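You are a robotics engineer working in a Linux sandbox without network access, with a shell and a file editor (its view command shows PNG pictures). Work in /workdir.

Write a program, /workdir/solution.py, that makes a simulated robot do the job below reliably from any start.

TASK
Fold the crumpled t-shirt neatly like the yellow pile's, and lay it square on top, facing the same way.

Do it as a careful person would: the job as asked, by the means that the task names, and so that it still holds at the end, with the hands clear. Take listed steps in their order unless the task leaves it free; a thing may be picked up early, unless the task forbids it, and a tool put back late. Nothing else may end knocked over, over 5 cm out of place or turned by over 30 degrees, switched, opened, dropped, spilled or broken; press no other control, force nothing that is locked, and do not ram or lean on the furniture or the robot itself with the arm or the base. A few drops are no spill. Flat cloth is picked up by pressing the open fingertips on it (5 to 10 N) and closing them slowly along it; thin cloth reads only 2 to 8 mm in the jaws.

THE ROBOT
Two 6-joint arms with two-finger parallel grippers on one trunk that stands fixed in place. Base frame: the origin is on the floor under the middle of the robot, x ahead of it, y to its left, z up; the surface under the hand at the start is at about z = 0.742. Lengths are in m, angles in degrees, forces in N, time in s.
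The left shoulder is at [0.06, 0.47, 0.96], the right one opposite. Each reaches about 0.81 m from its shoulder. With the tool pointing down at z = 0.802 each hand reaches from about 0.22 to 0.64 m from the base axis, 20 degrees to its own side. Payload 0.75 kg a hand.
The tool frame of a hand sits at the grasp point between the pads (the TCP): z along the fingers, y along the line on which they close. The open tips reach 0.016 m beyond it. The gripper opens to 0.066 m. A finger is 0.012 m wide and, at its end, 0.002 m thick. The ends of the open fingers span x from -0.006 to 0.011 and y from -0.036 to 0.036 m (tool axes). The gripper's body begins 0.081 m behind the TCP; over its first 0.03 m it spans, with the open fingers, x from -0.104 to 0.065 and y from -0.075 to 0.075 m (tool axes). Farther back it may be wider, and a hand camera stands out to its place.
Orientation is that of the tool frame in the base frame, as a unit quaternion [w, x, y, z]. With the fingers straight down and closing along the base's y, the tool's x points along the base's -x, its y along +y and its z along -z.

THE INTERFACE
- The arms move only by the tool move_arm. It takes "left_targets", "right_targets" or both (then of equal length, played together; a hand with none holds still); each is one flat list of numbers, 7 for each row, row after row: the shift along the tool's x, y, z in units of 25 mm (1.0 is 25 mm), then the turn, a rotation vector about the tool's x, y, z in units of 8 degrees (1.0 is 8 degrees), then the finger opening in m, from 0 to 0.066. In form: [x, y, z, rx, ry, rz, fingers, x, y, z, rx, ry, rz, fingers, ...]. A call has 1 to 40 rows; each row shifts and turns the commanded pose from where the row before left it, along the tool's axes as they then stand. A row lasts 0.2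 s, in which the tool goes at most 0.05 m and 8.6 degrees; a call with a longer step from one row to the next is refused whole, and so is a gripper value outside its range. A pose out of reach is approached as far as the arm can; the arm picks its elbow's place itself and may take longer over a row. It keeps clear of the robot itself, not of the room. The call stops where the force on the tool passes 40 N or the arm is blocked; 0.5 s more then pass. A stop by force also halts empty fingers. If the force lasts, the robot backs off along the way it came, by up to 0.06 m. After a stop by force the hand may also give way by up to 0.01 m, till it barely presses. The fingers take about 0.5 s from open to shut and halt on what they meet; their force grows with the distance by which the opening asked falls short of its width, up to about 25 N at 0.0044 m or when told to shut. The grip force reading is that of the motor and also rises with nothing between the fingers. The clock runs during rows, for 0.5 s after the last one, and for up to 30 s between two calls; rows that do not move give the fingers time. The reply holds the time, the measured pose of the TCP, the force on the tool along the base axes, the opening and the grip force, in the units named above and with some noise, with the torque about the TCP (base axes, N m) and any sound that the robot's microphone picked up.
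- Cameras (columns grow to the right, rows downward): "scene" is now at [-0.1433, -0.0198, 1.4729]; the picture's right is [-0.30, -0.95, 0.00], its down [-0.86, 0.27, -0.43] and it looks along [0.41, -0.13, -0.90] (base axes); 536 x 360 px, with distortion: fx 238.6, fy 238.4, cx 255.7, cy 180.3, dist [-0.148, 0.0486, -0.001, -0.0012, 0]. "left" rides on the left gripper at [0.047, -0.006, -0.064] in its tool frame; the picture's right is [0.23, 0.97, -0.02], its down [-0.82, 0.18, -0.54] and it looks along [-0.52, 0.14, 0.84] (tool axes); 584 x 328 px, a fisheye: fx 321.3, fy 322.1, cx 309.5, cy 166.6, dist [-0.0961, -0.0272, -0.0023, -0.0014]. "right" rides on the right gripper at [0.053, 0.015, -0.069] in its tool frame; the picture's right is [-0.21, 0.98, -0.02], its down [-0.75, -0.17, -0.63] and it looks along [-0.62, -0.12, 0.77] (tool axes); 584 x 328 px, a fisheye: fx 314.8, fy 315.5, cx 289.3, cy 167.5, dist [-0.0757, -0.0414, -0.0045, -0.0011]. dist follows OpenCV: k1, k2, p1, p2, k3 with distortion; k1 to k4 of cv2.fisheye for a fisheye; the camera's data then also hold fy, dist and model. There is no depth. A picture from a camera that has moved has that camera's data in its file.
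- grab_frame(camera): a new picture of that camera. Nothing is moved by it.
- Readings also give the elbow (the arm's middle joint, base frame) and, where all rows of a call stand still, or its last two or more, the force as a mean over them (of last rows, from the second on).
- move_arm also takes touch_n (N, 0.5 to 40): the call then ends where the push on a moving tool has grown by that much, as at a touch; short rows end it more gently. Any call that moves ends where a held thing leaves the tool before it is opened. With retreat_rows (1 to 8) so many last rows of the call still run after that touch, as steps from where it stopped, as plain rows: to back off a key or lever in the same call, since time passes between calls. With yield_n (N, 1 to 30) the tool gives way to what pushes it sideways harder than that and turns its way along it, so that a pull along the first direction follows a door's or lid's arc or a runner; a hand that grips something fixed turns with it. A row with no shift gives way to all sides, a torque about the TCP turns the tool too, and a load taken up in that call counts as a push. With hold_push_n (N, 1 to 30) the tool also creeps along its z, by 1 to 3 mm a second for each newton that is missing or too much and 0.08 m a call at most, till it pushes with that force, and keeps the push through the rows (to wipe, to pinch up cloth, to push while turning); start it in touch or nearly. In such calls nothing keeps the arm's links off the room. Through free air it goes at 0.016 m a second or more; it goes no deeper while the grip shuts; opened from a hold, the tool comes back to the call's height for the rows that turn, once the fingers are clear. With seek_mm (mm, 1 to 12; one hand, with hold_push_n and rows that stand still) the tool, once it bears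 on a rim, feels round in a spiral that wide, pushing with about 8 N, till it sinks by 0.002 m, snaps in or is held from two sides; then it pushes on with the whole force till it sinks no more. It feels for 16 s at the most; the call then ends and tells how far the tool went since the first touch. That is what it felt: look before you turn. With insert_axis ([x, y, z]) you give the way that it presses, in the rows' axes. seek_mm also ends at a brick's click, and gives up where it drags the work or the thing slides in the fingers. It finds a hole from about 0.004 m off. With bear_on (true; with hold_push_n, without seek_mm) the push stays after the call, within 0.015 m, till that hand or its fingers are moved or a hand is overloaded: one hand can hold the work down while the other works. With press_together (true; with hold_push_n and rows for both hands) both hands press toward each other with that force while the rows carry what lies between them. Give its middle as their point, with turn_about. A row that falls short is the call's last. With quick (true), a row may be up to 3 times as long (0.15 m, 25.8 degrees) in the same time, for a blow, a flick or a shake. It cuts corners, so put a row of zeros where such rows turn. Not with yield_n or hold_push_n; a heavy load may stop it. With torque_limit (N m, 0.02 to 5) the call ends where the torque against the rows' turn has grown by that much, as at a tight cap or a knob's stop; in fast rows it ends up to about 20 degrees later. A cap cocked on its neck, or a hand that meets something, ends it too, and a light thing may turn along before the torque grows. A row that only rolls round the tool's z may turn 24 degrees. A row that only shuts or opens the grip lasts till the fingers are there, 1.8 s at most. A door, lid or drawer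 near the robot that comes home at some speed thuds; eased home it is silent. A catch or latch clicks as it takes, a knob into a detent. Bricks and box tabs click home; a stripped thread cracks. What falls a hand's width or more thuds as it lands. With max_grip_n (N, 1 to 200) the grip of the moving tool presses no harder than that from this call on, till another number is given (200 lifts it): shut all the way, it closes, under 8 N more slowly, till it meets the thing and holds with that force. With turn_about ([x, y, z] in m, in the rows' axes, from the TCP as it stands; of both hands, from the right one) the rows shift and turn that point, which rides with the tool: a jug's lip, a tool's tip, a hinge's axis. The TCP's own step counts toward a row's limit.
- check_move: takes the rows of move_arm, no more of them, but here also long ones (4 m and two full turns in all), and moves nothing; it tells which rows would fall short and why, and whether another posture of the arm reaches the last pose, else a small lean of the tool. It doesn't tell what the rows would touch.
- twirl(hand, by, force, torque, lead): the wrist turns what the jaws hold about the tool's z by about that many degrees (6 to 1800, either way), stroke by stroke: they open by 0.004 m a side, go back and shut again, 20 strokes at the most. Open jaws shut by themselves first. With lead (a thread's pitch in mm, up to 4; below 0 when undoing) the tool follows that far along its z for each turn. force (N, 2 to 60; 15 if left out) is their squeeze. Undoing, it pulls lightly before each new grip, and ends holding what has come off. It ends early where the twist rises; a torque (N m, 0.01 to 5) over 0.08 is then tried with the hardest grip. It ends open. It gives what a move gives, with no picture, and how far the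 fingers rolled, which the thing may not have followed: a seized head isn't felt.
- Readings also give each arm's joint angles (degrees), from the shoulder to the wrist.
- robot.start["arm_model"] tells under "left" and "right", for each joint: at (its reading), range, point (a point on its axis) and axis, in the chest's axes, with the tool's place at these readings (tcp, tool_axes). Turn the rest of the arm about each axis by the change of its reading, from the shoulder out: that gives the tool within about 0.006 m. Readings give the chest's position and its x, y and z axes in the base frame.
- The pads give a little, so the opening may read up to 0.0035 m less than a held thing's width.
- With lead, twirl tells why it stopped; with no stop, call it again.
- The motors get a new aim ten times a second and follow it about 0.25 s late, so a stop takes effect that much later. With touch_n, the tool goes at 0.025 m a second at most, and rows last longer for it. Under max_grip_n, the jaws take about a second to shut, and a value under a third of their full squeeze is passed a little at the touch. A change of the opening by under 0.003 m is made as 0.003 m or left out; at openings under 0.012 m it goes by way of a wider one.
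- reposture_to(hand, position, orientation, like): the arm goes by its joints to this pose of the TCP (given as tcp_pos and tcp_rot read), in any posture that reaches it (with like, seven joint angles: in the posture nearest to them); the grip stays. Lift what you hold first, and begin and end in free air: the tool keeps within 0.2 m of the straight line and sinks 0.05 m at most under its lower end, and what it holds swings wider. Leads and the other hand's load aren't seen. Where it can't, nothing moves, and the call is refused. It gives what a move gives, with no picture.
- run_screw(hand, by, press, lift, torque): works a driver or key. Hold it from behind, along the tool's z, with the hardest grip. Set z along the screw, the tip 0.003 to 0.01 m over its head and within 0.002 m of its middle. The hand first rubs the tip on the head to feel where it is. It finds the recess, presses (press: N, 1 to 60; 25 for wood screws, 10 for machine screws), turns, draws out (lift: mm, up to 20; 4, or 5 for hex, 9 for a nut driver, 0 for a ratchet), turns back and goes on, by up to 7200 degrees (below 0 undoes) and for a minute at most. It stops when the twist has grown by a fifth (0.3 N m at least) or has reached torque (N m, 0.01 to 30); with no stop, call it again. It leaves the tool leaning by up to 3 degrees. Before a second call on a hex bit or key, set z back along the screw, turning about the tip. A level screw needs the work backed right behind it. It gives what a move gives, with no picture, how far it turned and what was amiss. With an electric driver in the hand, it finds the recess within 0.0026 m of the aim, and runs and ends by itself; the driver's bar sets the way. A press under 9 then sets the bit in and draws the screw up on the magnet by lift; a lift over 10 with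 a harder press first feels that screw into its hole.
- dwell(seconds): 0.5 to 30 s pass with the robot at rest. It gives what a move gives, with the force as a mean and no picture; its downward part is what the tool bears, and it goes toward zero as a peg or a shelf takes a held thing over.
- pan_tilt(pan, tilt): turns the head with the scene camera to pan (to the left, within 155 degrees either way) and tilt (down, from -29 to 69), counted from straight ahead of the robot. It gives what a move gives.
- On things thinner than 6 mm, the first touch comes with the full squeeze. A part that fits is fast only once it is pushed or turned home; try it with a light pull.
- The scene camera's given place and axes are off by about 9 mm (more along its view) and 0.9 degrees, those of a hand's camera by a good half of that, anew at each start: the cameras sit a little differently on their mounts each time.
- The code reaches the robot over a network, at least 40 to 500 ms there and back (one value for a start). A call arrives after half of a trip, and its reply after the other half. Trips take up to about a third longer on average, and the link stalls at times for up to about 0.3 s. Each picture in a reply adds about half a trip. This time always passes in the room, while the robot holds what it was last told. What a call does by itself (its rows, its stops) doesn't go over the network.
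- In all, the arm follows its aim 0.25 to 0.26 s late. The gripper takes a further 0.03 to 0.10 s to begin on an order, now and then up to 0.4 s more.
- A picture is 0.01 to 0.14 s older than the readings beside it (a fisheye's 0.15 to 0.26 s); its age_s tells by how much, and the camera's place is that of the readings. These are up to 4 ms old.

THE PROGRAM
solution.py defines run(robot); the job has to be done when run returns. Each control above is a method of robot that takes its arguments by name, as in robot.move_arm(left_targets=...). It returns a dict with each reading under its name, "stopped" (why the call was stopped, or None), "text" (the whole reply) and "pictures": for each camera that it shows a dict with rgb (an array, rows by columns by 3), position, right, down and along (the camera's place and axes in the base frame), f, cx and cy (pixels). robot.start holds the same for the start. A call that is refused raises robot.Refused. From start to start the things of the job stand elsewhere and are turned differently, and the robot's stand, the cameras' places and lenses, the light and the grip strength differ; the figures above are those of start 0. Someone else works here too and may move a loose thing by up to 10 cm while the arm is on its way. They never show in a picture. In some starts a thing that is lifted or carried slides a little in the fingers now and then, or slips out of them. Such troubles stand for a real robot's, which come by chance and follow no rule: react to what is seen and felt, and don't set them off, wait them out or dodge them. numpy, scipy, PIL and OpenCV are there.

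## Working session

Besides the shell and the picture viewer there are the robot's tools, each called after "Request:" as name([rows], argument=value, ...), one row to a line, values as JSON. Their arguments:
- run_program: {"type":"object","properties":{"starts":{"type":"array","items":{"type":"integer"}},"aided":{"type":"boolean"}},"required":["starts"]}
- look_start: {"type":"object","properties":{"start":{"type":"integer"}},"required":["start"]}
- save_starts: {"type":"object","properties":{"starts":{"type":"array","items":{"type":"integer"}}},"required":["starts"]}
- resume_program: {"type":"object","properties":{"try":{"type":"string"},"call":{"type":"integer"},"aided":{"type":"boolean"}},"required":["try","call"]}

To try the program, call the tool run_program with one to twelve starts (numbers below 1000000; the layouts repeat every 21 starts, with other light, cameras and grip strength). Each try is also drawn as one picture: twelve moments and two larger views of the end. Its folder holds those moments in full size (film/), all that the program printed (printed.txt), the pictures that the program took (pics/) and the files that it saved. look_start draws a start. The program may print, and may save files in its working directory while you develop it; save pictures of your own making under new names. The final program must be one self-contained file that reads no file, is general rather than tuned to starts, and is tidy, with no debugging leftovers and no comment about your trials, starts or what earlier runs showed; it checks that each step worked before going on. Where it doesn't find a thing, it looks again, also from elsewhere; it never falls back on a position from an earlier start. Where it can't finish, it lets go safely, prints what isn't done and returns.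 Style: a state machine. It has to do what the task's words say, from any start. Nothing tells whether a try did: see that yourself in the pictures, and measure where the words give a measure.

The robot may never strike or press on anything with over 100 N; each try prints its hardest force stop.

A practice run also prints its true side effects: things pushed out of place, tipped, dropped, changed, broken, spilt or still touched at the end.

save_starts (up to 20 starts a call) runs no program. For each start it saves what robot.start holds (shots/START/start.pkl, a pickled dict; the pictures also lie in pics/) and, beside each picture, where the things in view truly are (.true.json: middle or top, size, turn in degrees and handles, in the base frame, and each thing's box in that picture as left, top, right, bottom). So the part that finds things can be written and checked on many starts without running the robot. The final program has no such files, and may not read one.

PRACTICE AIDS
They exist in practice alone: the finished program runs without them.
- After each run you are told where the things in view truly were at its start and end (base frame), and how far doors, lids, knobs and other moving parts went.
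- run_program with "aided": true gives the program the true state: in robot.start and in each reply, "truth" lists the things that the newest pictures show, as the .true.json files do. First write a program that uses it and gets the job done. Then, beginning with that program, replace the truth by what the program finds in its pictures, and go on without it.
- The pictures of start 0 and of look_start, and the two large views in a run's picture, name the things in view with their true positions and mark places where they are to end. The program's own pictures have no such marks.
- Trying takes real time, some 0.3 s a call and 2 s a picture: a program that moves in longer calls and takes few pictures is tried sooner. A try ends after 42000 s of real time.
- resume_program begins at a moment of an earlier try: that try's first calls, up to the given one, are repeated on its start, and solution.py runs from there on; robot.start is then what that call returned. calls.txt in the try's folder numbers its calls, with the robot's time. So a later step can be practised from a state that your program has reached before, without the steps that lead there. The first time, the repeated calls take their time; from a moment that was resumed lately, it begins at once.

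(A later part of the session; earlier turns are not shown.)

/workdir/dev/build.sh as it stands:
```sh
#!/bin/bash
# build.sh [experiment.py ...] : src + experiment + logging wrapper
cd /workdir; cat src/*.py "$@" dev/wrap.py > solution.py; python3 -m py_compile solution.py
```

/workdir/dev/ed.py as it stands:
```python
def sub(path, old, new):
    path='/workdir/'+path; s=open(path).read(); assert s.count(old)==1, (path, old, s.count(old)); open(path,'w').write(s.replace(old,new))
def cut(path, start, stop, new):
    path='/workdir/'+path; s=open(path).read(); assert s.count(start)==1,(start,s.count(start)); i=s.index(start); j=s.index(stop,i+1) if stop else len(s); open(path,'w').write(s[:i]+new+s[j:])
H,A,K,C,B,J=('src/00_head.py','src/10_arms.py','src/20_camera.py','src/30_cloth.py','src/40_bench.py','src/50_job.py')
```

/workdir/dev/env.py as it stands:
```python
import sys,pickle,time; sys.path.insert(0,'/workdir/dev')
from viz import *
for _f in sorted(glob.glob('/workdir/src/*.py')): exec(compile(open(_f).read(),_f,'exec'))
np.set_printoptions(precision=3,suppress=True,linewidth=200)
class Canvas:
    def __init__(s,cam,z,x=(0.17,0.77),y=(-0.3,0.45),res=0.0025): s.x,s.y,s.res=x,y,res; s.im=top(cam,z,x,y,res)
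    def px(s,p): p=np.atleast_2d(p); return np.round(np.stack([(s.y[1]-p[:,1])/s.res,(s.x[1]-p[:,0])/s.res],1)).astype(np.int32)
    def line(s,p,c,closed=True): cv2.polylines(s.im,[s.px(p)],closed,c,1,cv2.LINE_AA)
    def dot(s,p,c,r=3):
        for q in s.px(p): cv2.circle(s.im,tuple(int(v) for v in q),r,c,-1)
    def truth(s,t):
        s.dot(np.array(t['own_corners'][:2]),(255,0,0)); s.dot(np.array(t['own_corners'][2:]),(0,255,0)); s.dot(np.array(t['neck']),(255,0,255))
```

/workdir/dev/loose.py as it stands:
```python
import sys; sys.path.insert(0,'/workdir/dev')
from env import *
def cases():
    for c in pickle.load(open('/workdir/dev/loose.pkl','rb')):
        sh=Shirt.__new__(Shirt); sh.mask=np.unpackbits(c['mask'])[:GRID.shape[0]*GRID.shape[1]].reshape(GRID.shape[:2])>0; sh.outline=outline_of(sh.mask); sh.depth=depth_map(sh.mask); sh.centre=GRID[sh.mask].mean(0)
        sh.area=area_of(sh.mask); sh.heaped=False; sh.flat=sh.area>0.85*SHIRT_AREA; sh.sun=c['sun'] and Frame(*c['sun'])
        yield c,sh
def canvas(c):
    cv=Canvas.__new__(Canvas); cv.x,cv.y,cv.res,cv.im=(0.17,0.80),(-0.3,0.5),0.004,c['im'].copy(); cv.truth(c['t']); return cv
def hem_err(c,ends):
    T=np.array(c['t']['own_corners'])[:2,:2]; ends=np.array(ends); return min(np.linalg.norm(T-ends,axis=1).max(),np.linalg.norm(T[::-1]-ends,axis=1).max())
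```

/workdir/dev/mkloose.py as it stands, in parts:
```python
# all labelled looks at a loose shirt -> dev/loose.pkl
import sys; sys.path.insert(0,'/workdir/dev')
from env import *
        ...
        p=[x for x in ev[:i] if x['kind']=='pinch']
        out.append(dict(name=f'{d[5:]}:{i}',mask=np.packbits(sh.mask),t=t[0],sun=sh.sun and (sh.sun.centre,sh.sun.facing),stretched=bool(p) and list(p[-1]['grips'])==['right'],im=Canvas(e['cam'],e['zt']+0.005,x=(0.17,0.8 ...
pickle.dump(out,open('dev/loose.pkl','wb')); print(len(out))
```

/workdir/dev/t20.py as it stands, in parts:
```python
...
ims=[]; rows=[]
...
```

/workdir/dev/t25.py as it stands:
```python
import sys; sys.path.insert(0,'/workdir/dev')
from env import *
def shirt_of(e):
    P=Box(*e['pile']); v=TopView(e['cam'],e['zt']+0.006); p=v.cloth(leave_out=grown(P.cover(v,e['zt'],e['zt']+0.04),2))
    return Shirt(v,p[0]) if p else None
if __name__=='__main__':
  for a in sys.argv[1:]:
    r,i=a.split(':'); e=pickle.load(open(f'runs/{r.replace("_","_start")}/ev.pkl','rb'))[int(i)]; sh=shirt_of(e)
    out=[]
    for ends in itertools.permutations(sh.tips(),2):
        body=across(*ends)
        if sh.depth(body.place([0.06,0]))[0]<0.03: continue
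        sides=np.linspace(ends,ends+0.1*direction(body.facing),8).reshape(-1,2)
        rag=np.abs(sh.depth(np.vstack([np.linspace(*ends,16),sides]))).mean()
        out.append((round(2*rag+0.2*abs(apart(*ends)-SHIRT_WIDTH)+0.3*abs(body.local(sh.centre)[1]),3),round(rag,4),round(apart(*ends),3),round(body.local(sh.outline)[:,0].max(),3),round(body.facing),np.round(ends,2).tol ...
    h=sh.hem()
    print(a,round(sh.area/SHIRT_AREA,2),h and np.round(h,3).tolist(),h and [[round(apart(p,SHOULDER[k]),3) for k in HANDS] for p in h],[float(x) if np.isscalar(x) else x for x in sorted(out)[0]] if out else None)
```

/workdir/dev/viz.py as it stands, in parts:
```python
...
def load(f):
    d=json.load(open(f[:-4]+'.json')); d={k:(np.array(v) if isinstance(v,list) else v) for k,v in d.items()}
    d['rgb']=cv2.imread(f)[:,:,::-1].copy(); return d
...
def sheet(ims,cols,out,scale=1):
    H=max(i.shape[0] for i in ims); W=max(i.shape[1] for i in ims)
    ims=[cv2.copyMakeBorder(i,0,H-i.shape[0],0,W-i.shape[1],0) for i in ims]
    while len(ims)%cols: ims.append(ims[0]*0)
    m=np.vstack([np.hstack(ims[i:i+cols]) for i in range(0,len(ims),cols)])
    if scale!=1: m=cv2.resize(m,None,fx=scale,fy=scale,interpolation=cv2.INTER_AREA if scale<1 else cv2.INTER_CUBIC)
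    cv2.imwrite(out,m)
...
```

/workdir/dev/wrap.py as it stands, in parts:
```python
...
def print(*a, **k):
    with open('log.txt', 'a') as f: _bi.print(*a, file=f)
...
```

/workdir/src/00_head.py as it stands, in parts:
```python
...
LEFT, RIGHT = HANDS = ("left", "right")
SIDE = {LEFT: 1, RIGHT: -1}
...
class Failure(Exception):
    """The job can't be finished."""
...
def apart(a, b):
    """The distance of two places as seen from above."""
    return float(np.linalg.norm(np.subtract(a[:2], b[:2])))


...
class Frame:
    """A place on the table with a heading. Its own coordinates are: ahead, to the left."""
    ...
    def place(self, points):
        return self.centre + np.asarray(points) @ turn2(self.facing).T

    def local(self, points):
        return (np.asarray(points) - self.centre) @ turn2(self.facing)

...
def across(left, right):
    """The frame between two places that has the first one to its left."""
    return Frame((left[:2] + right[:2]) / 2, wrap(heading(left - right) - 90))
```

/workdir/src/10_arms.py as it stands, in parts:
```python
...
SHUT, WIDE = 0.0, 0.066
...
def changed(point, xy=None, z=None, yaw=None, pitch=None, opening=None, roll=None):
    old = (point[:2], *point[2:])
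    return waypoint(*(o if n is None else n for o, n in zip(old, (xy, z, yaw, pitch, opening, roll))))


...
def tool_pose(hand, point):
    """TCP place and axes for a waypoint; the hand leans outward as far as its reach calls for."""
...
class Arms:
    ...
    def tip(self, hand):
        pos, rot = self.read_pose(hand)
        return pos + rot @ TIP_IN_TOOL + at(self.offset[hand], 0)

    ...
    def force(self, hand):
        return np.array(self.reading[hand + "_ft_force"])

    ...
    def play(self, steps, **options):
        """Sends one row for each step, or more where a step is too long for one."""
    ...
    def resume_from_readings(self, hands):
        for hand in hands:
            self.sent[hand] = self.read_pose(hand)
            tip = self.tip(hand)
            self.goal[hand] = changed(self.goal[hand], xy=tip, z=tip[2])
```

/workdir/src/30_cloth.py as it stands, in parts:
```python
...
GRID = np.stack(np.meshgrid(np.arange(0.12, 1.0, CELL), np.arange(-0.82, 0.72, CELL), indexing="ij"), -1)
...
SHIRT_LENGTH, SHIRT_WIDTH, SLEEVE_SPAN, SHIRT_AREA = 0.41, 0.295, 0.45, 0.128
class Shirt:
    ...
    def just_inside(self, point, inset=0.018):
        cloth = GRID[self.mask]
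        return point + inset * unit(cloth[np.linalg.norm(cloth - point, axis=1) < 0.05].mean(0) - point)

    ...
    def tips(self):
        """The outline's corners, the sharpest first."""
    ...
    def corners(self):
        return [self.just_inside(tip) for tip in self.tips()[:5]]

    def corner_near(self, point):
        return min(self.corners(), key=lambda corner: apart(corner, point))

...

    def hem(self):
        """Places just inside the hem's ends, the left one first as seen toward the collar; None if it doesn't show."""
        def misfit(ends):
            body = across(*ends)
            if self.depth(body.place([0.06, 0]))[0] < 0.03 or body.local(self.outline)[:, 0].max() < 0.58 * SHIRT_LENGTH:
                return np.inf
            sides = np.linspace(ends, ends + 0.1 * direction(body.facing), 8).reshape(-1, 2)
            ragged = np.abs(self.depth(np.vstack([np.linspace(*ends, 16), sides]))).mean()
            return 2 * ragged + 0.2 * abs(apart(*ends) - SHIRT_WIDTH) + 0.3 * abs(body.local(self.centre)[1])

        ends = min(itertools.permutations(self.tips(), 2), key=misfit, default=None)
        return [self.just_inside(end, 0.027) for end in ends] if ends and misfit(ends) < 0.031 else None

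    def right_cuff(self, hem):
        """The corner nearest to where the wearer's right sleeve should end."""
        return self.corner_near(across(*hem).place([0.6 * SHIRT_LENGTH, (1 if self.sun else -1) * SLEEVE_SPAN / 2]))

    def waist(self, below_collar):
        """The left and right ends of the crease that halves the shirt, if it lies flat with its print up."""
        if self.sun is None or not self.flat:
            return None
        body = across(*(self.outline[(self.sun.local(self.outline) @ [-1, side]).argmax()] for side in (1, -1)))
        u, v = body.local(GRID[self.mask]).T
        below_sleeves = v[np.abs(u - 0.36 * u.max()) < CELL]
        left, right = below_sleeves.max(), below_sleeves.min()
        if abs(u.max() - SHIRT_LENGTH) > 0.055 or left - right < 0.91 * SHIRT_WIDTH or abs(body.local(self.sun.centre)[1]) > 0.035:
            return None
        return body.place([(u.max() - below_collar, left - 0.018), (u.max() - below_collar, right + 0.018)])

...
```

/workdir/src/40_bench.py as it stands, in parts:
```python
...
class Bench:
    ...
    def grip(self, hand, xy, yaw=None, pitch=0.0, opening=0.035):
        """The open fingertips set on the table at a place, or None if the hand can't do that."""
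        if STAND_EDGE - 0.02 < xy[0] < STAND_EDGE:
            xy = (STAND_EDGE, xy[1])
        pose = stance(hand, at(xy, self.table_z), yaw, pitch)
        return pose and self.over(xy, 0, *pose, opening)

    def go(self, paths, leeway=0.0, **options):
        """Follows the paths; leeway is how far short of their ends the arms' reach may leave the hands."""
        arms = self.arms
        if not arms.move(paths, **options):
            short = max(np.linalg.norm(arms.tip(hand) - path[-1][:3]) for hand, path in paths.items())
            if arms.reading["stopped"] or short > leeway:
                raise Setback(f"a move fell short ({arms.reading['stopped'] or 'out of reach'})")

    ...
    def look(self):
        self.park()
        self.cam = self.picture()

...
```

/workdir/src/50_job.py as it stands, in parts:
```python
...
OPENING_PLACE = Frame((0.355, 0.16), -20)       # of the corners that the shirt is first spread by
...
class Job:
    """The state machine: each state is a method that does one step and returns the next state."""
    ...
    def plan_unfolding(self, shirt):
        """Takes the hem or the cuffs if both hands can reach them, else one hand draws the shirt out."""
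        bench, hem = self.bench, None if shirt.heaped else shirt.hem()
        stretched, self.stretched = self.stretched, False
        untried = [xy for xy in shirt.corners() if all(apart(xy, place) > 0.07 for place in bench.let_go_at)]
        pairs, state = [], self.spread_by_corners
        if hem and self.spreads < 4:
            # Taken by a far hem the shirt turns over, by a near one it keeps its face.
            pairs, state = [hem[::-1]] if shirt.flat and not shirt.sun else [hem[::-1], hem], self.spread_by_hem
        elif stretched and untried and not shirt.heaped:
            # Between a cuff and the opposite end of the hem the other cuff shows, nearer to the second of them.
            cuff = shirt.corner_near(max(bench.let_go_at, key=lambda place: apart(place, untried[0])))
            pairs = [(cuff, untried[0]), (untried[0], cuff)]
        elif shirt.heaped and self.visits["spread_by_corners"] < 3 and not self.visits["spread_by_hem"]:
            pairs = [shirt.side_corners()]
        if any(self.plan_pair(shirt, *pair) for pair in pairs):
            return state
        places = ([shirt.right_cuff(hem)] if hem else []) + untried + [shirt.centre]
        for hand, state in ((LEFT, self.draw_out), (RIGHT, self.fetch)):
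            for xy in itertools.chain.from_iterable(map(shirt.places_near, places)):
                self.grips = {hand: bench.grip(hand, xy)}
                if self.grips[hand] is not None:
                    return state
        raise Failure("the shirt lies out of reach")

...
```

View /workdir/m1.png

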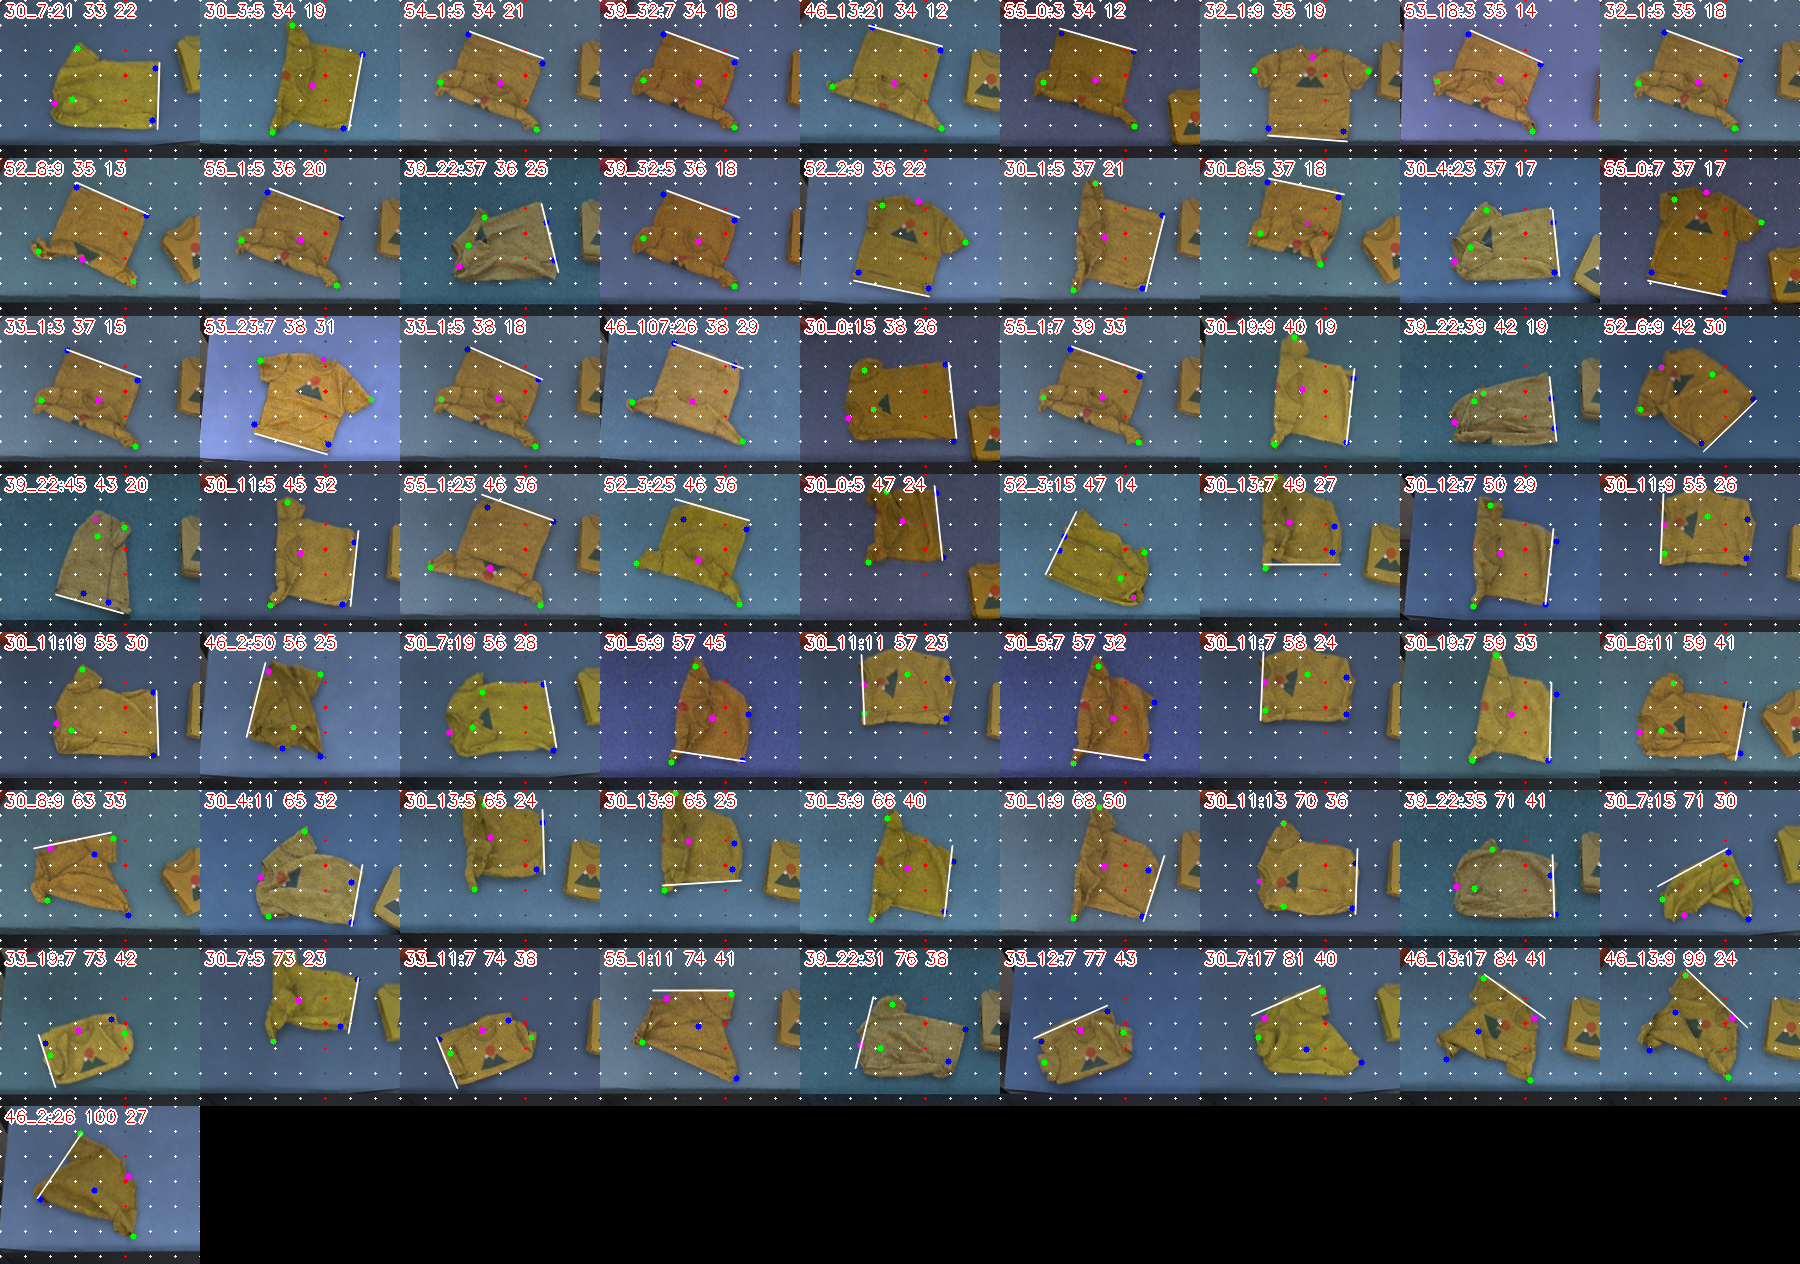

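```bash
cd /workdir; mkdir -p old/v055; cp -r src old/v055/
cat > dev/t32.py <<'E'
from loose import *
pickle.dump({c['name']:sh.hem() for c,sh in cases()},open(sys.argv[1],'wb'))
E
python3 dev/t32.py /tmp/h0.pkl
cat > /tmp/e.py <<'E'
import sys; sys.path.insert(0,'/workdir/dev')
from ed import *
cut(C,'    def hem(self):','    def right_cuff','''    def hem(self):
        """Places just inside the hem's ends, the left one first as seen toward the collar; None if it doesn't show."""
        if self.heaped:
            return None
        cloth, band_area = GRID[self.mask], 0.12 * SHIRT_WIDTH

        def misfit(body):
            """How unlike a rectangle of the shirt's width the cloth is at the lower end of this frame."""
            u, v = body.local(cloth).T
            length, top = np.ptp(u), np.quantile(u, band_area / self.area)
            u, v = u[u < top], v[u < top]
            width = np.sqrt(12) * v.std()
            ragged = np.mean((u < top - band_area / width) | (np.abs(v - v.mean()) > width / 2))
            return ragged + 0.6 * abs(width - SHIRT_WIDTH) + 0.5 * abs(v.mean()) if length > 0.58 * SHIRT_LENGTH else np.inf

        body = min((Frame(self.centre, facing) for facing in range(0, 360, 4)), key=misfit)
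        return [self.just_inside(end, 0.027) for end in self.lower_corners(body)] if misfit(body) < 0.055 else None

    def lower_corners(self, body):
        """The outline's left and right corners at the lower end of a frame."""
        points = body.local(self.outline)
        points = points[points[:, 0] < points[:, 0].min() + 0.1]
        return [body.place(points[(points @ [-1, side]).argmax()]) for side in (1, -1)]

''')
sub(C,'across(*(self.outline[(self.sun.local(self.outline) @ [-1, side]).argmax()] for side in (1, -1)))','across(*self.lower_corners(self.sun))')
sub(J,'self.bench, None if shirt.heaped else shirt.hem()','self.bench, shirt.hem()')
sub(J,'''            cuff = shirt.corner_near(max(bench.let_go_at, key=lambda place: apart(place, untried[0])))
            pairs = [(cuff, untried[0]), (untried[0], cuff)]
''','''            other = max(untried, key=lambda xy: sum(apart(xy, place) for place in bench.let_go_at))
            cuff = shirt.corner_near(max(bench.let_go_at, key=lambda place: apart(place, other)))
            pairs = [(cuff, other), (other, cuff)]
''')
sub(C,'''        return min(self.corners(), key=lambda corner: apart(corner, point))''','''        return self.just_inside(min(self.tips(), key=lambda tip: apart(tip, point)))''')
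E
python3 /tmp/e.py; time python3 dev/t32.py /tmp/h1.pkl
cat > dev/t33.py <<'E'
from loose import *
a,b=(pickle.load(open(f'/tmp/h{i}.pkl','rb')) for i in (0,1)); d=[]; ims=[]
for c,sh in cases():
    x,y=a[c['name']],b[c['name']]
    if x and y: d.append(abs(np.array(x)-y).max())
    if bool(x)!=bool(y) or x and d[-1]>0.012:
        cv=canvas(c); lab(cv.im,c['name'].replace('_start','_')[1:])
        if x: cv.line(x,(0,0,0))
        if y: cv.line(y,(255,255,255))
        ims.append(cv.im)
print(np.percentile(d,[50,75,90,95]),len(ims))
for c,sh in cases():
    if c['stretched'] and not b[c['name']] and int(c['name'][:3])>=39:
        at_=OPENING_PLACE.place([(0,0.2),(0,-0.2)]); un=[xy for xy in sh.corners() if all(apart(xy,p)>0.07 for p in at_)]
        o=max(un,key=lambda xy:sum(apart(xy,p) for p in at_)); cu=sh.corner_near(max(at_,key=lambda p:apart(p,o)))
        cv=canvas(c); lab(cv.im,c['name'].replace('_start','_')[1:]); cv.line([o,cu],(0,0,255)); ims.append(cv.im)
sheet(ims[-72:],9,'m1.png')
E
python3 dev/t33.py
```

```text
[0.    0.002 0.002 0.003] 20
real	0m22.083s
user	0m21.808s
sys	0m0.571s
```

View /workdir/m1.png

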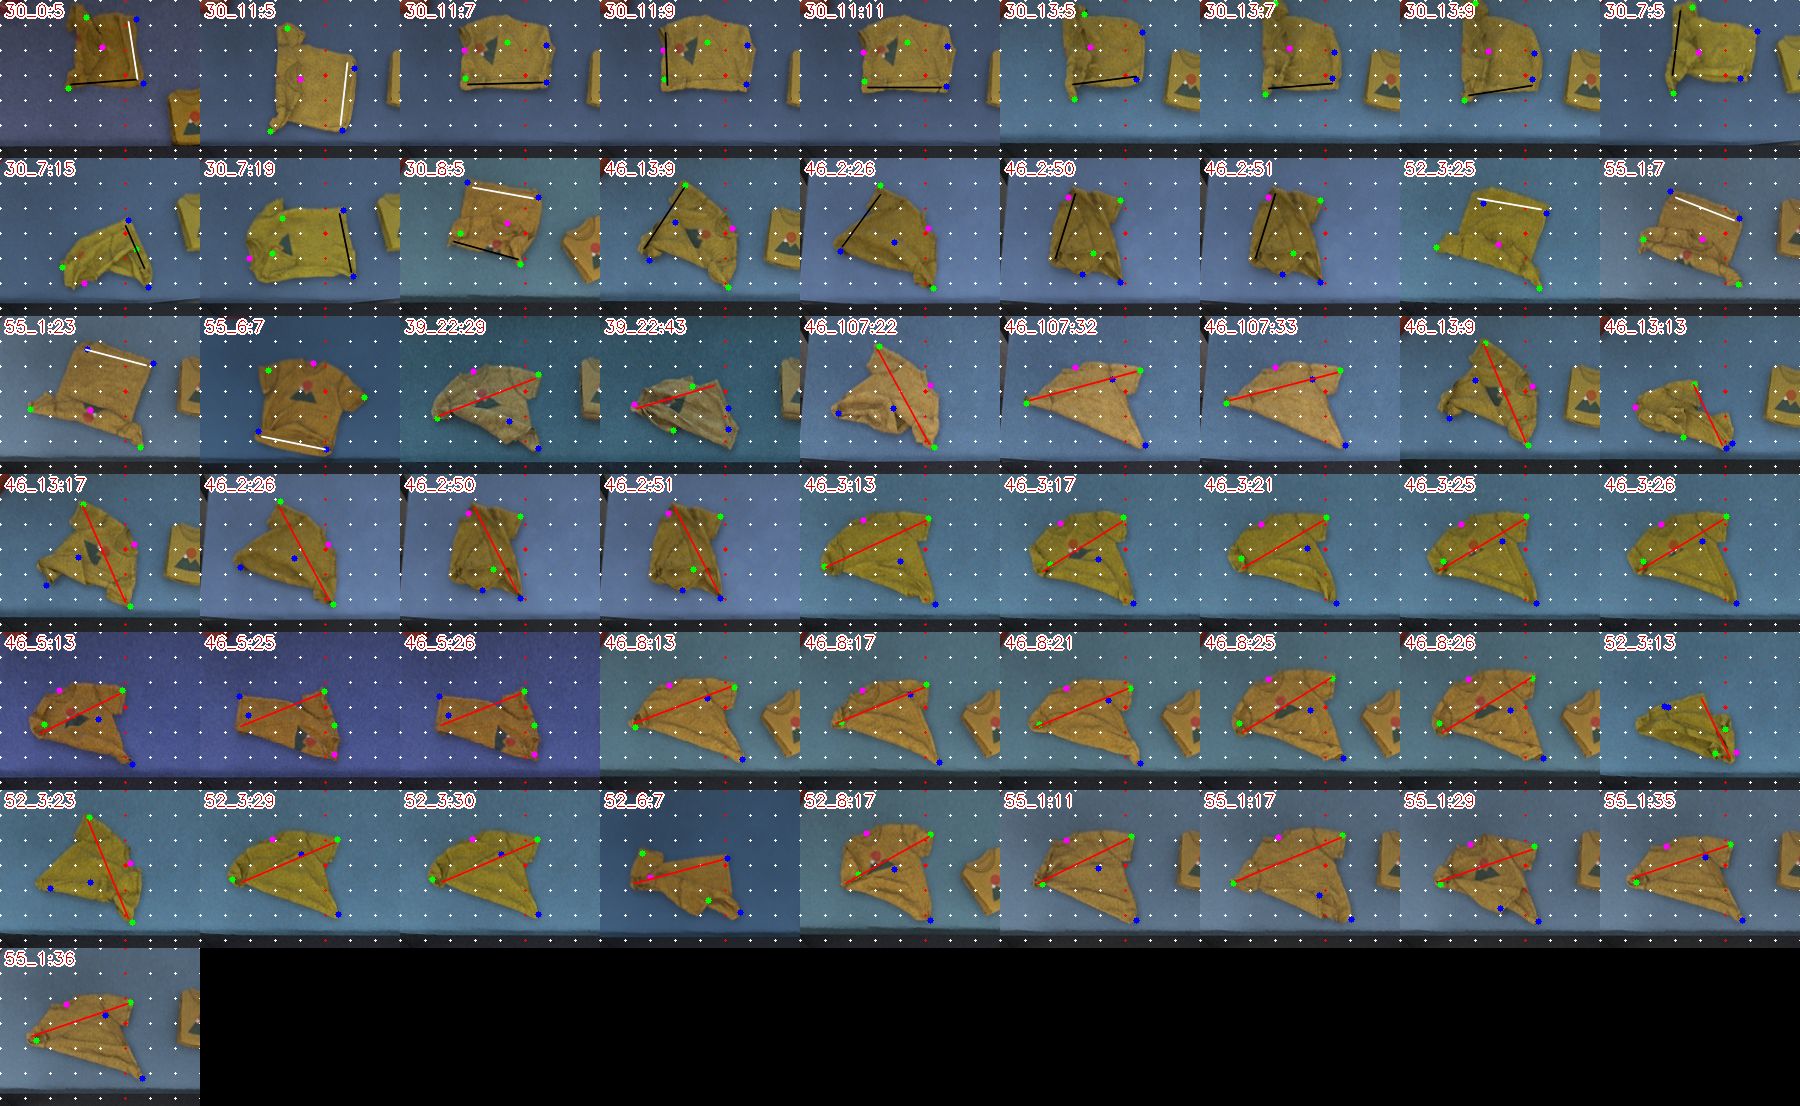

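```bash
cd /workdir; cat > dev/x6.py <<'E'
# pinch trials on the flat shirt
LIMITS = dict(draw_out=0, recover=4, spread_by_hem=4)
Job.give_up = lambda s, r: None
VARIANTS = dict(A=(0.035, 6, 200), B=(0.05, 6, 200), C=(0.035, 11, 200), D=(0.035, 6, 24), E=(0.035, 3, 200))
def trial(b, places, yaws, name, roll):
    opening, press, gn = VARIANTS[name]; arms = b.arms
    grips = {h: b.grip(h, places[h], yaws[h], opening=opening) for h in HANDS}
    grips = {h: changed(g, roll=SIDE[h] * roll) for h, g in grips.items() if g is not None}
    def above(hand, lift):
        g = grips[hand]
        return changed(g, z=g[2] + g[5] / 2 * abs(tool_pose(hand, g)[1][2, 1]) + lift)
    b.go({h: [above(h, 0.05), above(h, 0.03)] for h in grips})
    lag = {h: above(h, 0.03)[2] - arms.tip(h)[2] for h in grips}
    b.go({h: [above(h, 0.003 + lag[h])] for h in grips}, speed=0.08)
    still = {h: arms.goal[h] for h in grips}; shut = {h: changed(still[h], opening=SHUT) for h in grips}
    arms.play([still, still, still, shut, shut, shut], hold_push_n=press, max_grip_n=gn)
    arms.resume_from_readings(list(grips))
    for h in grips: print('TRIAL', name, roll, h, arms.width(h), round(arms.force(h)[2], 1), round(grips[h][4]))
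    b.go({h: [changed(arms.goal[h], opening=opening)] for h in grips}, leeway=0.1, max_grip_n=200)
    b.go({h: [above(h, 0.06)] for h in grips}, leeway=0.1)
def trials(s, shirt):
    if not (shirt.flat and s.spreads and shirt.sun): return None
    body = across(*shirt.lower_corners(shirt.sun)); rng = np.random.default_rng(int(s.bench.cam['f'] * 100))
    todo = [(n, r) for n in VARIANTS for r in (-5, 5)]; rng.shuffle(todo)
    spots = [(u, v) for v in (0.12, 0.068) for u in (0.04, 0.095, 0.15, 0.205, 0.26)]
    for (n, r), (u, v) in zip(todo, spots):
        trial(s.bench, {LEFT: body.place([u, v + (0.005 if v < 0.1 else 0)]), RIGHT: body.place([u, -v - (0.005 if v < 0.1 else 0)])}, {LEFT: body.facing - 90, RIGHT: body.facing + 90}, n, int(r))
    s.bench.look()
    raise Failure('trials over')
Job.plan_half_fold = trials
E
sed -i 's/for v in (0.12, 0.068)/for v in (0.128, 0.085)/' dev/x6.py; dev/build.sh dev/x6.py;  r=036_1; python3 dev/mock.py $r:0 $r:1 $r:3 $r:5 $r:7 $r:8 2>&1 | grep -vE "^  " | tail -8 | cut -c1-160
```

```text
TRIAL A 5 right 0.004 -0.3 0
TRIAL D 5 left 0.004 -0.3 0
TRIAL D 5 right 0.004 -0.3 6
TRIAL B -5 left 0.004 -0.3 0
TRIAL B -5 right 0.004 -0.3 10
TRIAL D -5 left 0.004 -0.3 6
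TRIAL D -5 right 0.004 -0.3 18
```

Request:
run_program(starts=[0,21,42,1,22,43,64,2,23,44,65,107], aided=true)

```text
start 0: the program ran to its end; ended at 503 s after 232 calls; force stops 0; side effects: none; picture: runs/056_start0/film.png
truly, at the start (base frame, m): yellow souvenir t-shirt middle [0.412, 0.068, 0.77], its own corners (two of the hem, then the upper outer ends) [[0.347, 0.073, 0.744], [0.392, -0.007, 0.744], [0.427, -0.027, 0.743], [0.352, 0.14, 0.743]], the middle of its top edge [0.514, 0.068, 0.744], 20% lying open; folded yellow t-shirt middle [0.323, -0.268, 0.773], turned -83.0 degrees; folded yellow t-shirt middle [0.335, -0.26, 0.752], turned -86.0 degrees
truly, at the end (base frame, m): yellow souvenir t-shirt middle [0.467, 0.108, 0.747], its own corners (two of the hem, then the upper outer ends) [[0.425, 0.308, 0.754], [0.277, 0.048, 0.749], [0.431, -0.14, 0.752], [0.617, 0.201, 0.744]], the middle of its top edge [0.625, 0.021, 0.744], 79% lying open; folded yellow t-shirt middle [0.323, -0.268, 0.773], turned -83.0 degrees

start 21: the program ran to its end; ended at 188 s after 99 calls; force stops 0; side effects: none; picture: runs/056_start21/film.png
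truly, at the start (base frame, m): yellow souvenir t-shirt middle [0.412, 0.068, 0.77], its own corners (two of the hem, then the upper outer ends) [[0.347, 0.073, 0.744], [0.392, -0.007, 0.744], [0.427, -0.027, 0.743], [0.352, 0.14, 0.743]], the middle of its top edge [0.514, 0.068, 0.744], 20% lying open; folded yellow t-shirt middle [0.323, -0.268, 0.773], turned -83.0 degrees; folded yellow t-shirt middle [0.335, -0.26, 0.752], turned -86.0 degrees
truly, at the end (base frame, m): yellow souvenir t-shirt middle [0.464, 0.098, 0.747], its own corners (two of the hem, then the upper outer ends) [[0.379, 0.284, 0.76], [0.329, -0.003, 0.748], [0.456, -0.13, 0.76], [0.615, 0.282, 0.748]], the middle of its top edge [0.63, 0.037, 0.744], 74% lying open; folded yellow t-shirt middle [0.323, -0.268, 0.773], turned -83.0 degrees

start 42: the program ran to its end; ended at 340 s after 175 calls; force stops 1, the hardest at 87 N; side effects: none; picture: runs/056_start42/film.png
truly, at the start (base frame, m): yellow souvenir t-shirt middle [0.412, 0.068, 0.77], its own corners (two of the hem, then the upper outer ends) [[0.347, 0.073, 0.744], [0.392, -0.007, 0.744], [0.427, -0.027, 0.743], [0.352, 0.14, 0.743]], the middle of its top edge [0.514, 0.068, 0.744], 20% lying open; folded yellow t-shirt middle [0.323, -0.268, 0.773], turned -83.0 degrees; folded yellow t-shirt middle [0.335, -0.26, 0.752], turned -86.0 degrees
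truly, at the end (base frame, m): yellow souvenir t-shirt middle [0.452, 0.104, 0.747], its own corners (two of the hem, then the upper outer ends) [[0.375, 0.287, 0.757], [0.286, 0.001, 0.758], [0.492, -0.085, 0.759], [0.618, 0.288, 0.745]], the middle of its top edge [0.62, 0.039, 0.744], 77% lying open; folded yellow t-shirt middle [0.335, -0.26, 0.752], turned -86.0 degrees; folded yellow t-shirt middle [0.323, -0.268, 0.773], turned -83.0 degrees

start 1: the program ran to its end; ended at 413 s after 206 calls; force stops 0; side effects: none; picture: runs/056_start1/film.png
truly, at the start (base frame, m): yellow souvenir t-shirt middle [0.494, 0.022, 0.767], its own corners (two of the hem, then the upper outer ends) [[0.432, 0.045, 0.741], [0.454, -0.044, 0.741], [0.482, -0.074, 0.74], [0.456, 0.108, 0.74]], the middle of its top edge [0.592, -0.006, 0.741], 20% lying open; folded yellow t-shirt middle [0.505, -0.301, 0.77], turned -95.0 degrees; folded yellow t-shirt middle [0.515, -0.304, 0.749], turned -98.0 degrees
truly, at the end (base frame, m): yellow souvenir t-shirt middle [0.426, 0.1, 0.745], its own corners (two of the hem, then the upper outer ends) [[0.353, 0.28, 0.745], [0.235, 0.045, 0.755], [0.388, -0.145, 0.748], [0.624, 0.26, 0.753]], the middle of its top edge [0.586, 0.006, 0.741], 83% lying open; folded yellow t-shirt middle [0.505, -0.301, 0.77], turned -95.0 degrees; folded yellow t-shirt middle [0.515, -0.304, 0.749], turned -98.0 degrees

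start 22: the program ran to its end; ended at 369 s after 176 calls; force stops 0; side effects: none; picture: runs/056_start22/film.png
truly, at the start (base frame, m): yellow souvenir t-shirt middle [0.494, 0.022, 0.767], its own corners (two of the hem, then the upper outer ends) [[0.432, 0.045, 0.741], [0.454, -0.044, 0.741], [0.482, -0.074, 0.74], [0.456, 0.108, 0.74]], the middle of its top edge [0.592, -0.006, 0.741], 20% lying open; folded yellow t-shirt middle [0.505, -0.301, 0.77], turned -95.0 degrees; folded yellow t-shirt middle [0.515, -0.304, 0.749], turned -98.0 degrees
truly, at the end (base frame, m): yellow souvenir t-shirt middle [0.454, 0.078, 0.744], its own corners (two of the hem, then the upper outer ends) [[0.359, 0.25, 0.754], [0.259, 0.034, 0.745], [0.416, -0.162, 0.747], [0.639, 0.246, 0.749]], the middle of its top edge [0.612, -0.009, 0.741], 81% lying open; folded yellow t-shirt middle [0.505, -0.301, 0.77], turned -95.0 degrees; folded yellow t-shirt middle [0.515, -0.304, 0.749], turned -98.0 degrees

start 43: the program ran to its end; ended at 413 s after 205 calls; force stops 0; side effects: none; picture: runs/056_start43/film.png
truly, at the start (base frame, m): yellow souvenir t-shirt middle [0.494, 0.022, 0.767], its own corners (two of the hem, then the upper outer ends) [[0.432, 0.045, 0.741], [0.454, -0.044, 0.741], [0.482, -0.074, 0.74], [0.456, 0.108, 0.74]], the middle of its top edge [0.592, -0.006, 0.741], 20% lying open; folded yellow t-shirt middle [0.505, -0.301, 0.77], turned -95.0 degrees; folded yellow t-shirt middle [0.515, -0.304, 0.749], turned -98.0 degrees
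truly, at the end (base frame, m): yellow souvenir t-shirt middle [0.431, 0.1, 0.744], its own corners (two of the hem, then the upper outer ends) [[0.395, 0.29, 0.759], [0.256, 0.04, 0.753], [0.407, -0.159, 0.747], [0.622, 0.263, 0.748]], the middle of its top edge [0.592, 0.008, 0.741], 83% lying open; folded yellow t-shirt middle [0.515, -0.304, 0.749], turned -98.0 degrees; folded yellow t-shirt middle [0.505, -0.301, 0.77], turned -95.0 degrees

start 64: the program ran to its end; ended at 349 s after 176 calls; force stops 0; side effects: none; picture: runs/056_start64/film.png
truly, at the start (base frame, m): yellow souvenir t-shirt middle [0.494, 0.022, 0.767], its own corners (two of the hem, then the upper outer ends) [[0.432, 0.045, 0.741], [0.454, -0.044, 0.741], [0.482, -0.074, 0.74], [0.456, 0.108, 0.74]], the middle of its top edge [0.592, -0.006, 0.741], 20% lying open; folded yellow t-shirt middle [0.505, -0.301, 0.77], turned -95.0 degrees; folded yellow t-shirt middle [0.515, -0.304, 0.749], turned -98.0 degrees
truly, at the end (base frame, m): yellow souvenir t-shirt middle [0.463, 0.096, 0.745], its own corners (two of the hem, then the upper outer ends) [[0.423, 0.285, 0.759], [0.277, 0.029, 0.759], [0.436, -0.156, 0.747], [0.65, 0.264, 0.751]], the middle of its top edge [0.623, 0.009, 0.741], 81% lying open; folded yellow t-shirt middle [0.515, -0.304, 0.749], turned -98.0 degrees; folded yellow t-shirt middle [0.505, -0.301, 0.77], turned -95.0 degrees

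start 2: the program ran to its end; ended at 425 s after 222 calls; force stops 0; side effects: none; picture: runs/056_start2/film.png
truly, at the start (base frame, m): yellow souvenir t-shirt middle [0.459, -0.115, 0.768], its own corners (two of the hem, then the upper outer ends) [[0.394, -0.113, 0.741], [0.443, -0.19, 0.741], [0.479, -0.209, 0.741], [0.396, -0.045, 0.741]], the middle of its top edge [0.561, -0.11, 0.741], 20% lying open; folded yellow t-shirt middle [0.445, -0.505, 0.771], turned -88.0 degrees; folded yellow t-shirt middle [0.458, -0.496, 0.75], turned -90.0 degrees
truly, at the end (base frame, m): yellow souvenir t-shirt middle [0.434, 0.094, 0.746], its own corners (two of the hem, then the upper outer ends) [[0.37, 0.283, 0.754], [0.229, 0.051, 0.754], [0.369, -0.143, 0.749], [0.631, 0.244, 0.753]], the middle of its top edge [0.585, -0.005, 0.741], 81% lying open

start 23: the program ran to its end; ended at 371 s after 205 calls; force stops 0; side effects: none; picture: runs/056_start23/film.png
truly, at the start (base frame, m): yellow souvenir t-shirt middle [0.459, -0.115, 0.768], its own corners (two of the hem, then the upper outer ends) [[0.394, -0.113, 0.741], [0.443, -0.19, 0.741], [0.479, -0.209, 0.741], [0.396, -0.045, 0.741]], the middle of its top edge [0.561, -0.11, 0.741], 20% lying open; folded yellow t-shirt middle [0.445, -0.505, 0.771], turned -88.0 degrees; folded yellow t-shirt middle [0.458, -0.496, 0.75], turned -90.0 degrees
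truly, at the end (base frame, m): yellow souvenir t-shirt middle [0.458, 0.075, 0.745], its own corners (two of the hem, then the upper outer ends) [[0.367, 0.272, 0.749], [0.274, -0.017, 0.755], [0.442, -0.172, 0.747], [0.641, 0.253, 0.75]], the middle of its top edge [0.623, -0.001, 0.741], 82% lying open

start 44: the program ran to its end; ended at 90 s after 47 calls; force stops 0; side effects: none; picture: runs/056_start44/film.png
truly, at the start (base frame, m): yellow souvenir t-shirt middle [0.459, -0.115, 0.768], its own corners (two of the hem, then the upper outer ends) [[0.394, -0.113, 0.741], [0.443, -0.19, 0.741], [0.479, -0.209, 0.741], [0.396, -0.046, 0.741]], the middle of its top edge [0.561, -0.11, 0.741], 20% lying open; folded yellow t-shirt middle [0.445, -0.505, 0.771], turned -88.0 degrees; folded yellow t-shirt middle [0.457, -0.497, 0.75], turned -90.0 degrees
truly, at the end (base frame, m): yellow souvenir t-shirt middle [0.591, -0.096, 0.758], its own corners (two of the hem, then the upper outer ends) [[0.643, -0.067, 0.788], [0.439, -0.033, 0.798], [0.591, -0.199, 0.741], [0.788, -0.097, 0.746]], the middle of its top edge [0.581, -0.101, 0.742], 32% lying open; folded yellow t-shirt middle [0.445, -0.505, 0.771], turned -88.0 degrees; folded yellow t-shirt middle [0.457, -0.497, 0.75], turned -90.0 degrees

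start 65: the program ran to its end; ended at 186 s after 99 calls; force stops 0; side effects: none; picture: runs/056_start65/film.png
truly, at the start (base frame, m): yellow souvenir t-shirt middle [0.459, -0.115, 0.768], its own corners (two of the hem, then the upper outer ends) [[0.394, -0.113, 0.741], [0.443, -0.19, 0.741], [0.479, -0.209, 0.741], [0.396, -0.046, 0.741]], the middle of its top edge [0.561, -0.11, 0.741], 20% lying open; folded yellow t-shirt middle [0.445, -0.505, 0.771], turned -88.0 degrees; folded yellow t-shirt middle [0.457, -0.497, 0.75], turned -90.0 degrees
truly, at the end (base frame, m): yellow souvenir t-shirt middle [0.455, 0.095, 0.745], its own corners (two of the hem, then the upper outer ends) [[0.361, 0.279, 0.763], [0.263, 0.004, 0.751], [0.47, -0.155, 0.749], [0.608, 0.199, 0.754]], the middle of its top edge [0.63, 0.036, 0.741], 82% lying open; folded yellow t-shirt middle [0.445, -0.505, 0.771], turned -88.0 degrees; folded yellow t-shirt middle [0.457, -0.497, 0.75], turned -90.0 degrees

start 107: the program ran to its end; ended at 384 s after 205 calls; force stops 0; side effects: none; picture: runs/056_start107/film.png
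truly, at the start (base frame, m): yellow souvenir t-shirt middle [0.459, -0.115, 0.768], its own corners (two of the hem, then the upper outer ends) [[0.394, -0.113, 0.741], [0.443, -0.19, 0.741], [0.479, -0.209, 0.741], [0.396, -0.045, 0.741]], the middle of its top edge [0.561, -0.11, 0.741], 20% lying open; folded yellow t-shirt middle [0.445, -0.505, 0.771], turned -88.0 degrees; folded yellow t-shirt middle [0.458, -0.496, 0.75], turned -90.0 degrees
truly, at the end (base frame, m): yellow souvenir t-shirt middle [0.447, 0.078, 0.745], its own corners (two of the hem, then the upper outer ends) [[0.404, 0.276, 0.757], [0.212, 0.069, 0.756], [0.406, -0.178, 0.748], [0.653, 0.23, 0.748]], the middle of its top edge [0.608, -0.023, 0.741], 88% lying open
```

```bash
cd /workdir; cat > dev/trials.py <<'E'
import sys,glob,collections
T=collections.defaultdict(list)
for d in sorted(glob.glob(f'runs/{sys.argv[1]}_start*'),key=lambda d:int(d.split('start')[1])):
    L=open(d+'/log.txt').read().split('\n'); r=[l.split()[1:] for l in L if l.startswith('TRIAL')]
    print(d[5:],len(r),'misses:',[f'{x[0]}{x[1]}{x[2][0]}@{i//2}' for i,x in enumerate(r) if float(x[3])<0.0007],[l[:60] for l in L if l and not l.startswith(('  ','STATE','TRIAL'))])
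    for x in r: T[x[0],x[1]].append((float(x[3]),float(x[4])))
for k in sorted(T): v=T[k]; print(k,len(v),'empty',sum(w<0.0007 for w,_ in v),'thin',sum(0.0007<=w<0.0017 for w,_ in v),'F',round(sum(f for _,f in v)/len(v),1))
E
python3 dev/trials.py 056
```

```text
056_start0 70 misses: ['D5l@0', 'C-5l@5', 'C-5l@17', 'C-5l@23', 'A-5l@24', 'A-5r@31'] ['assess: a move fell short (stopped in row 2 (left hand): the', 'assess: a move fell short (stopped in row 2 (left hand): the', 'assess: a move fell short (stopped in row 2 (left hand): the', 'assess: a move fell short (stopped in row 2 (left hand): the']
056_start1 60 misses: ['A-5l@1', 'A-5r@1', 'E-5l@5', 'E-5r@5', 'A-5l@7', 'E-5l@11', 'A-5l@13', 'E-5l@17', 'A-5l@19', 'E-5l@23', 'A-5l@25', 'E-5l@29'] ['assess: a move fell short (stopped in row 2 (left hand): the', 'assess: a move fell short (stopped in row 2 (left hand): the', 'assess: a move fell short (stopped in row 2 (left hand): the', 'assess: a move fell short (stopped in row 2 (left hand): the', 'assess: a move fell short (stopped in row 1 (left hand): the']
056_start2 66 misses: ['E-5r@0', 'A-5r@1', 'C-5r@5', 'A-5r@7', 'C-5l@11', 'A-5r@13', 'A-5r@19', 'A-5r@25', 'C-5r@29'] ['assess: a move fell short (stopped in row 2 (left hand): the', 'assess: a move fell short (stopped in row 2 (left hand): the', 'assess: a move fell short (stopped in row 2 (left hand): the', 'assess: a move fell short (stopped in row 2 (left hand): the', 'assess: a move fell short (stopped in row 3 (right hand): th']
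056_start21 20 misses: ['D5l@5', 'E-5l@6', 'B5l@7', 'A-5l@8'] []
056_start22 48 misses: ['E-5l@17', 'A-5l@18', 'E-5l@23'] ['assess: a move fell short (out of reach)', 'assess: a hand did not rise', 'assess: a move fell short (stopped in row 2 (left hand): the', 'assess: a move fell short (stopped in row 2 (left hand): the', 'assess: a move fell short (stopped in row 2 (left hand): the']
056_start23 60 misses: ['D5l@7'] ['assess: a move fell short (stopped in row 2 (left hand): the', 'assess: a move fell short (stopped in row 2 (left hand): the', 'assess: a move fell short (stopped in row 2 (left hand): the', 'assess: a move fell short (stopped in row 2 (left hand): the', 'assess: a move fell short (stopped in row 2 (left hand): the']
056_start42 48 misses: ['E5l@2', 'E-5l@5'] ['assess: a move fell short (out of reach)', 'assess: a hand did not rise', 'assess: a move fell short (stopped in row 2 (left hand): the', 'assess: a move fell short (stopped in row 2 (left hand): the', 'assess: a move fell short (stopped in row 2 (left hand): the']
056_start43 60 misses: ['D-5l@1', 'C-5l@5', 'C-5l@17', 'C-5l@23', 'D-5r@25', 'C-5l@29'] ['assess: a move fell short (stopped in row 2 (left hand): the', 'assess: a move fell short (stopped in row 2 (left hand): the', 'assess: a move fell short (stopped in row 2 (left hand): the', 'assess: a move fell short (stopped in row 2 (left hand): the', 'assess: a move fell short (stopped in row 2 (left hand): the']
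056_start44 0 misses: [] ['spread_by_hem: a move fell short (stopped in row 13 (left ha']
056_start64 48 misses: ['E-5l@1', 'E-5r@1', 'A-5l@5', 'E-5l@7', 'A-5l@11', 'A-5l@23'] ['assess: a move fell short (stopped in row 2 (left hand): the', 'assess: a move fell short (stopped in row 2 (left hand): the', 'assess: a move fell short (out of reach)', 'assess: a hand did not rise', 'assess: a move fell short (out of reach)']
056_start65 20 misses: ['E-5r@6', 'C5l@9'] []
056_start107 60 misses: ['A5l@4', 'D5l@8', 'A5l@10', 'A5l@16', 'D5l@20', 'D5l@26', 'A5l@28'] ['assess: a move fell short (stopped in row 2 (left hand): the', 'assess: a move fell short (stopped in row 2 (left hand): the', 'assess: a move fell short (stopped in row 2 (left hand): the', 'assess: a move fell short (stopped in row 2 (left hand): the', 'assess: a move fell short (stopped in row 2 (left hand): the']
('A', '-5') 54 empty 18 thin 1 F 7.0
('A', '5') 54 empty 4 thin 2 F 7.0
('B', '-5') 50 empty 0 thin 0 F 7.2
('B', '5') 38 empty 1 thin 0 F 7.2
('C', '-5') 70 empty 10 thin 2 F 11.8
('C', '5') 58 empty 1 thin 2 F 11.7
('D', '-5') 60 empty 2 thin 1 F 7.3
('D', '5') 52 empty 6 thin 1 F 7.2
('E', '-5') 70 empty 15 thin 0 F 4.2
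('E', '5') 54 empty 1 thin 0 F 4.6
```

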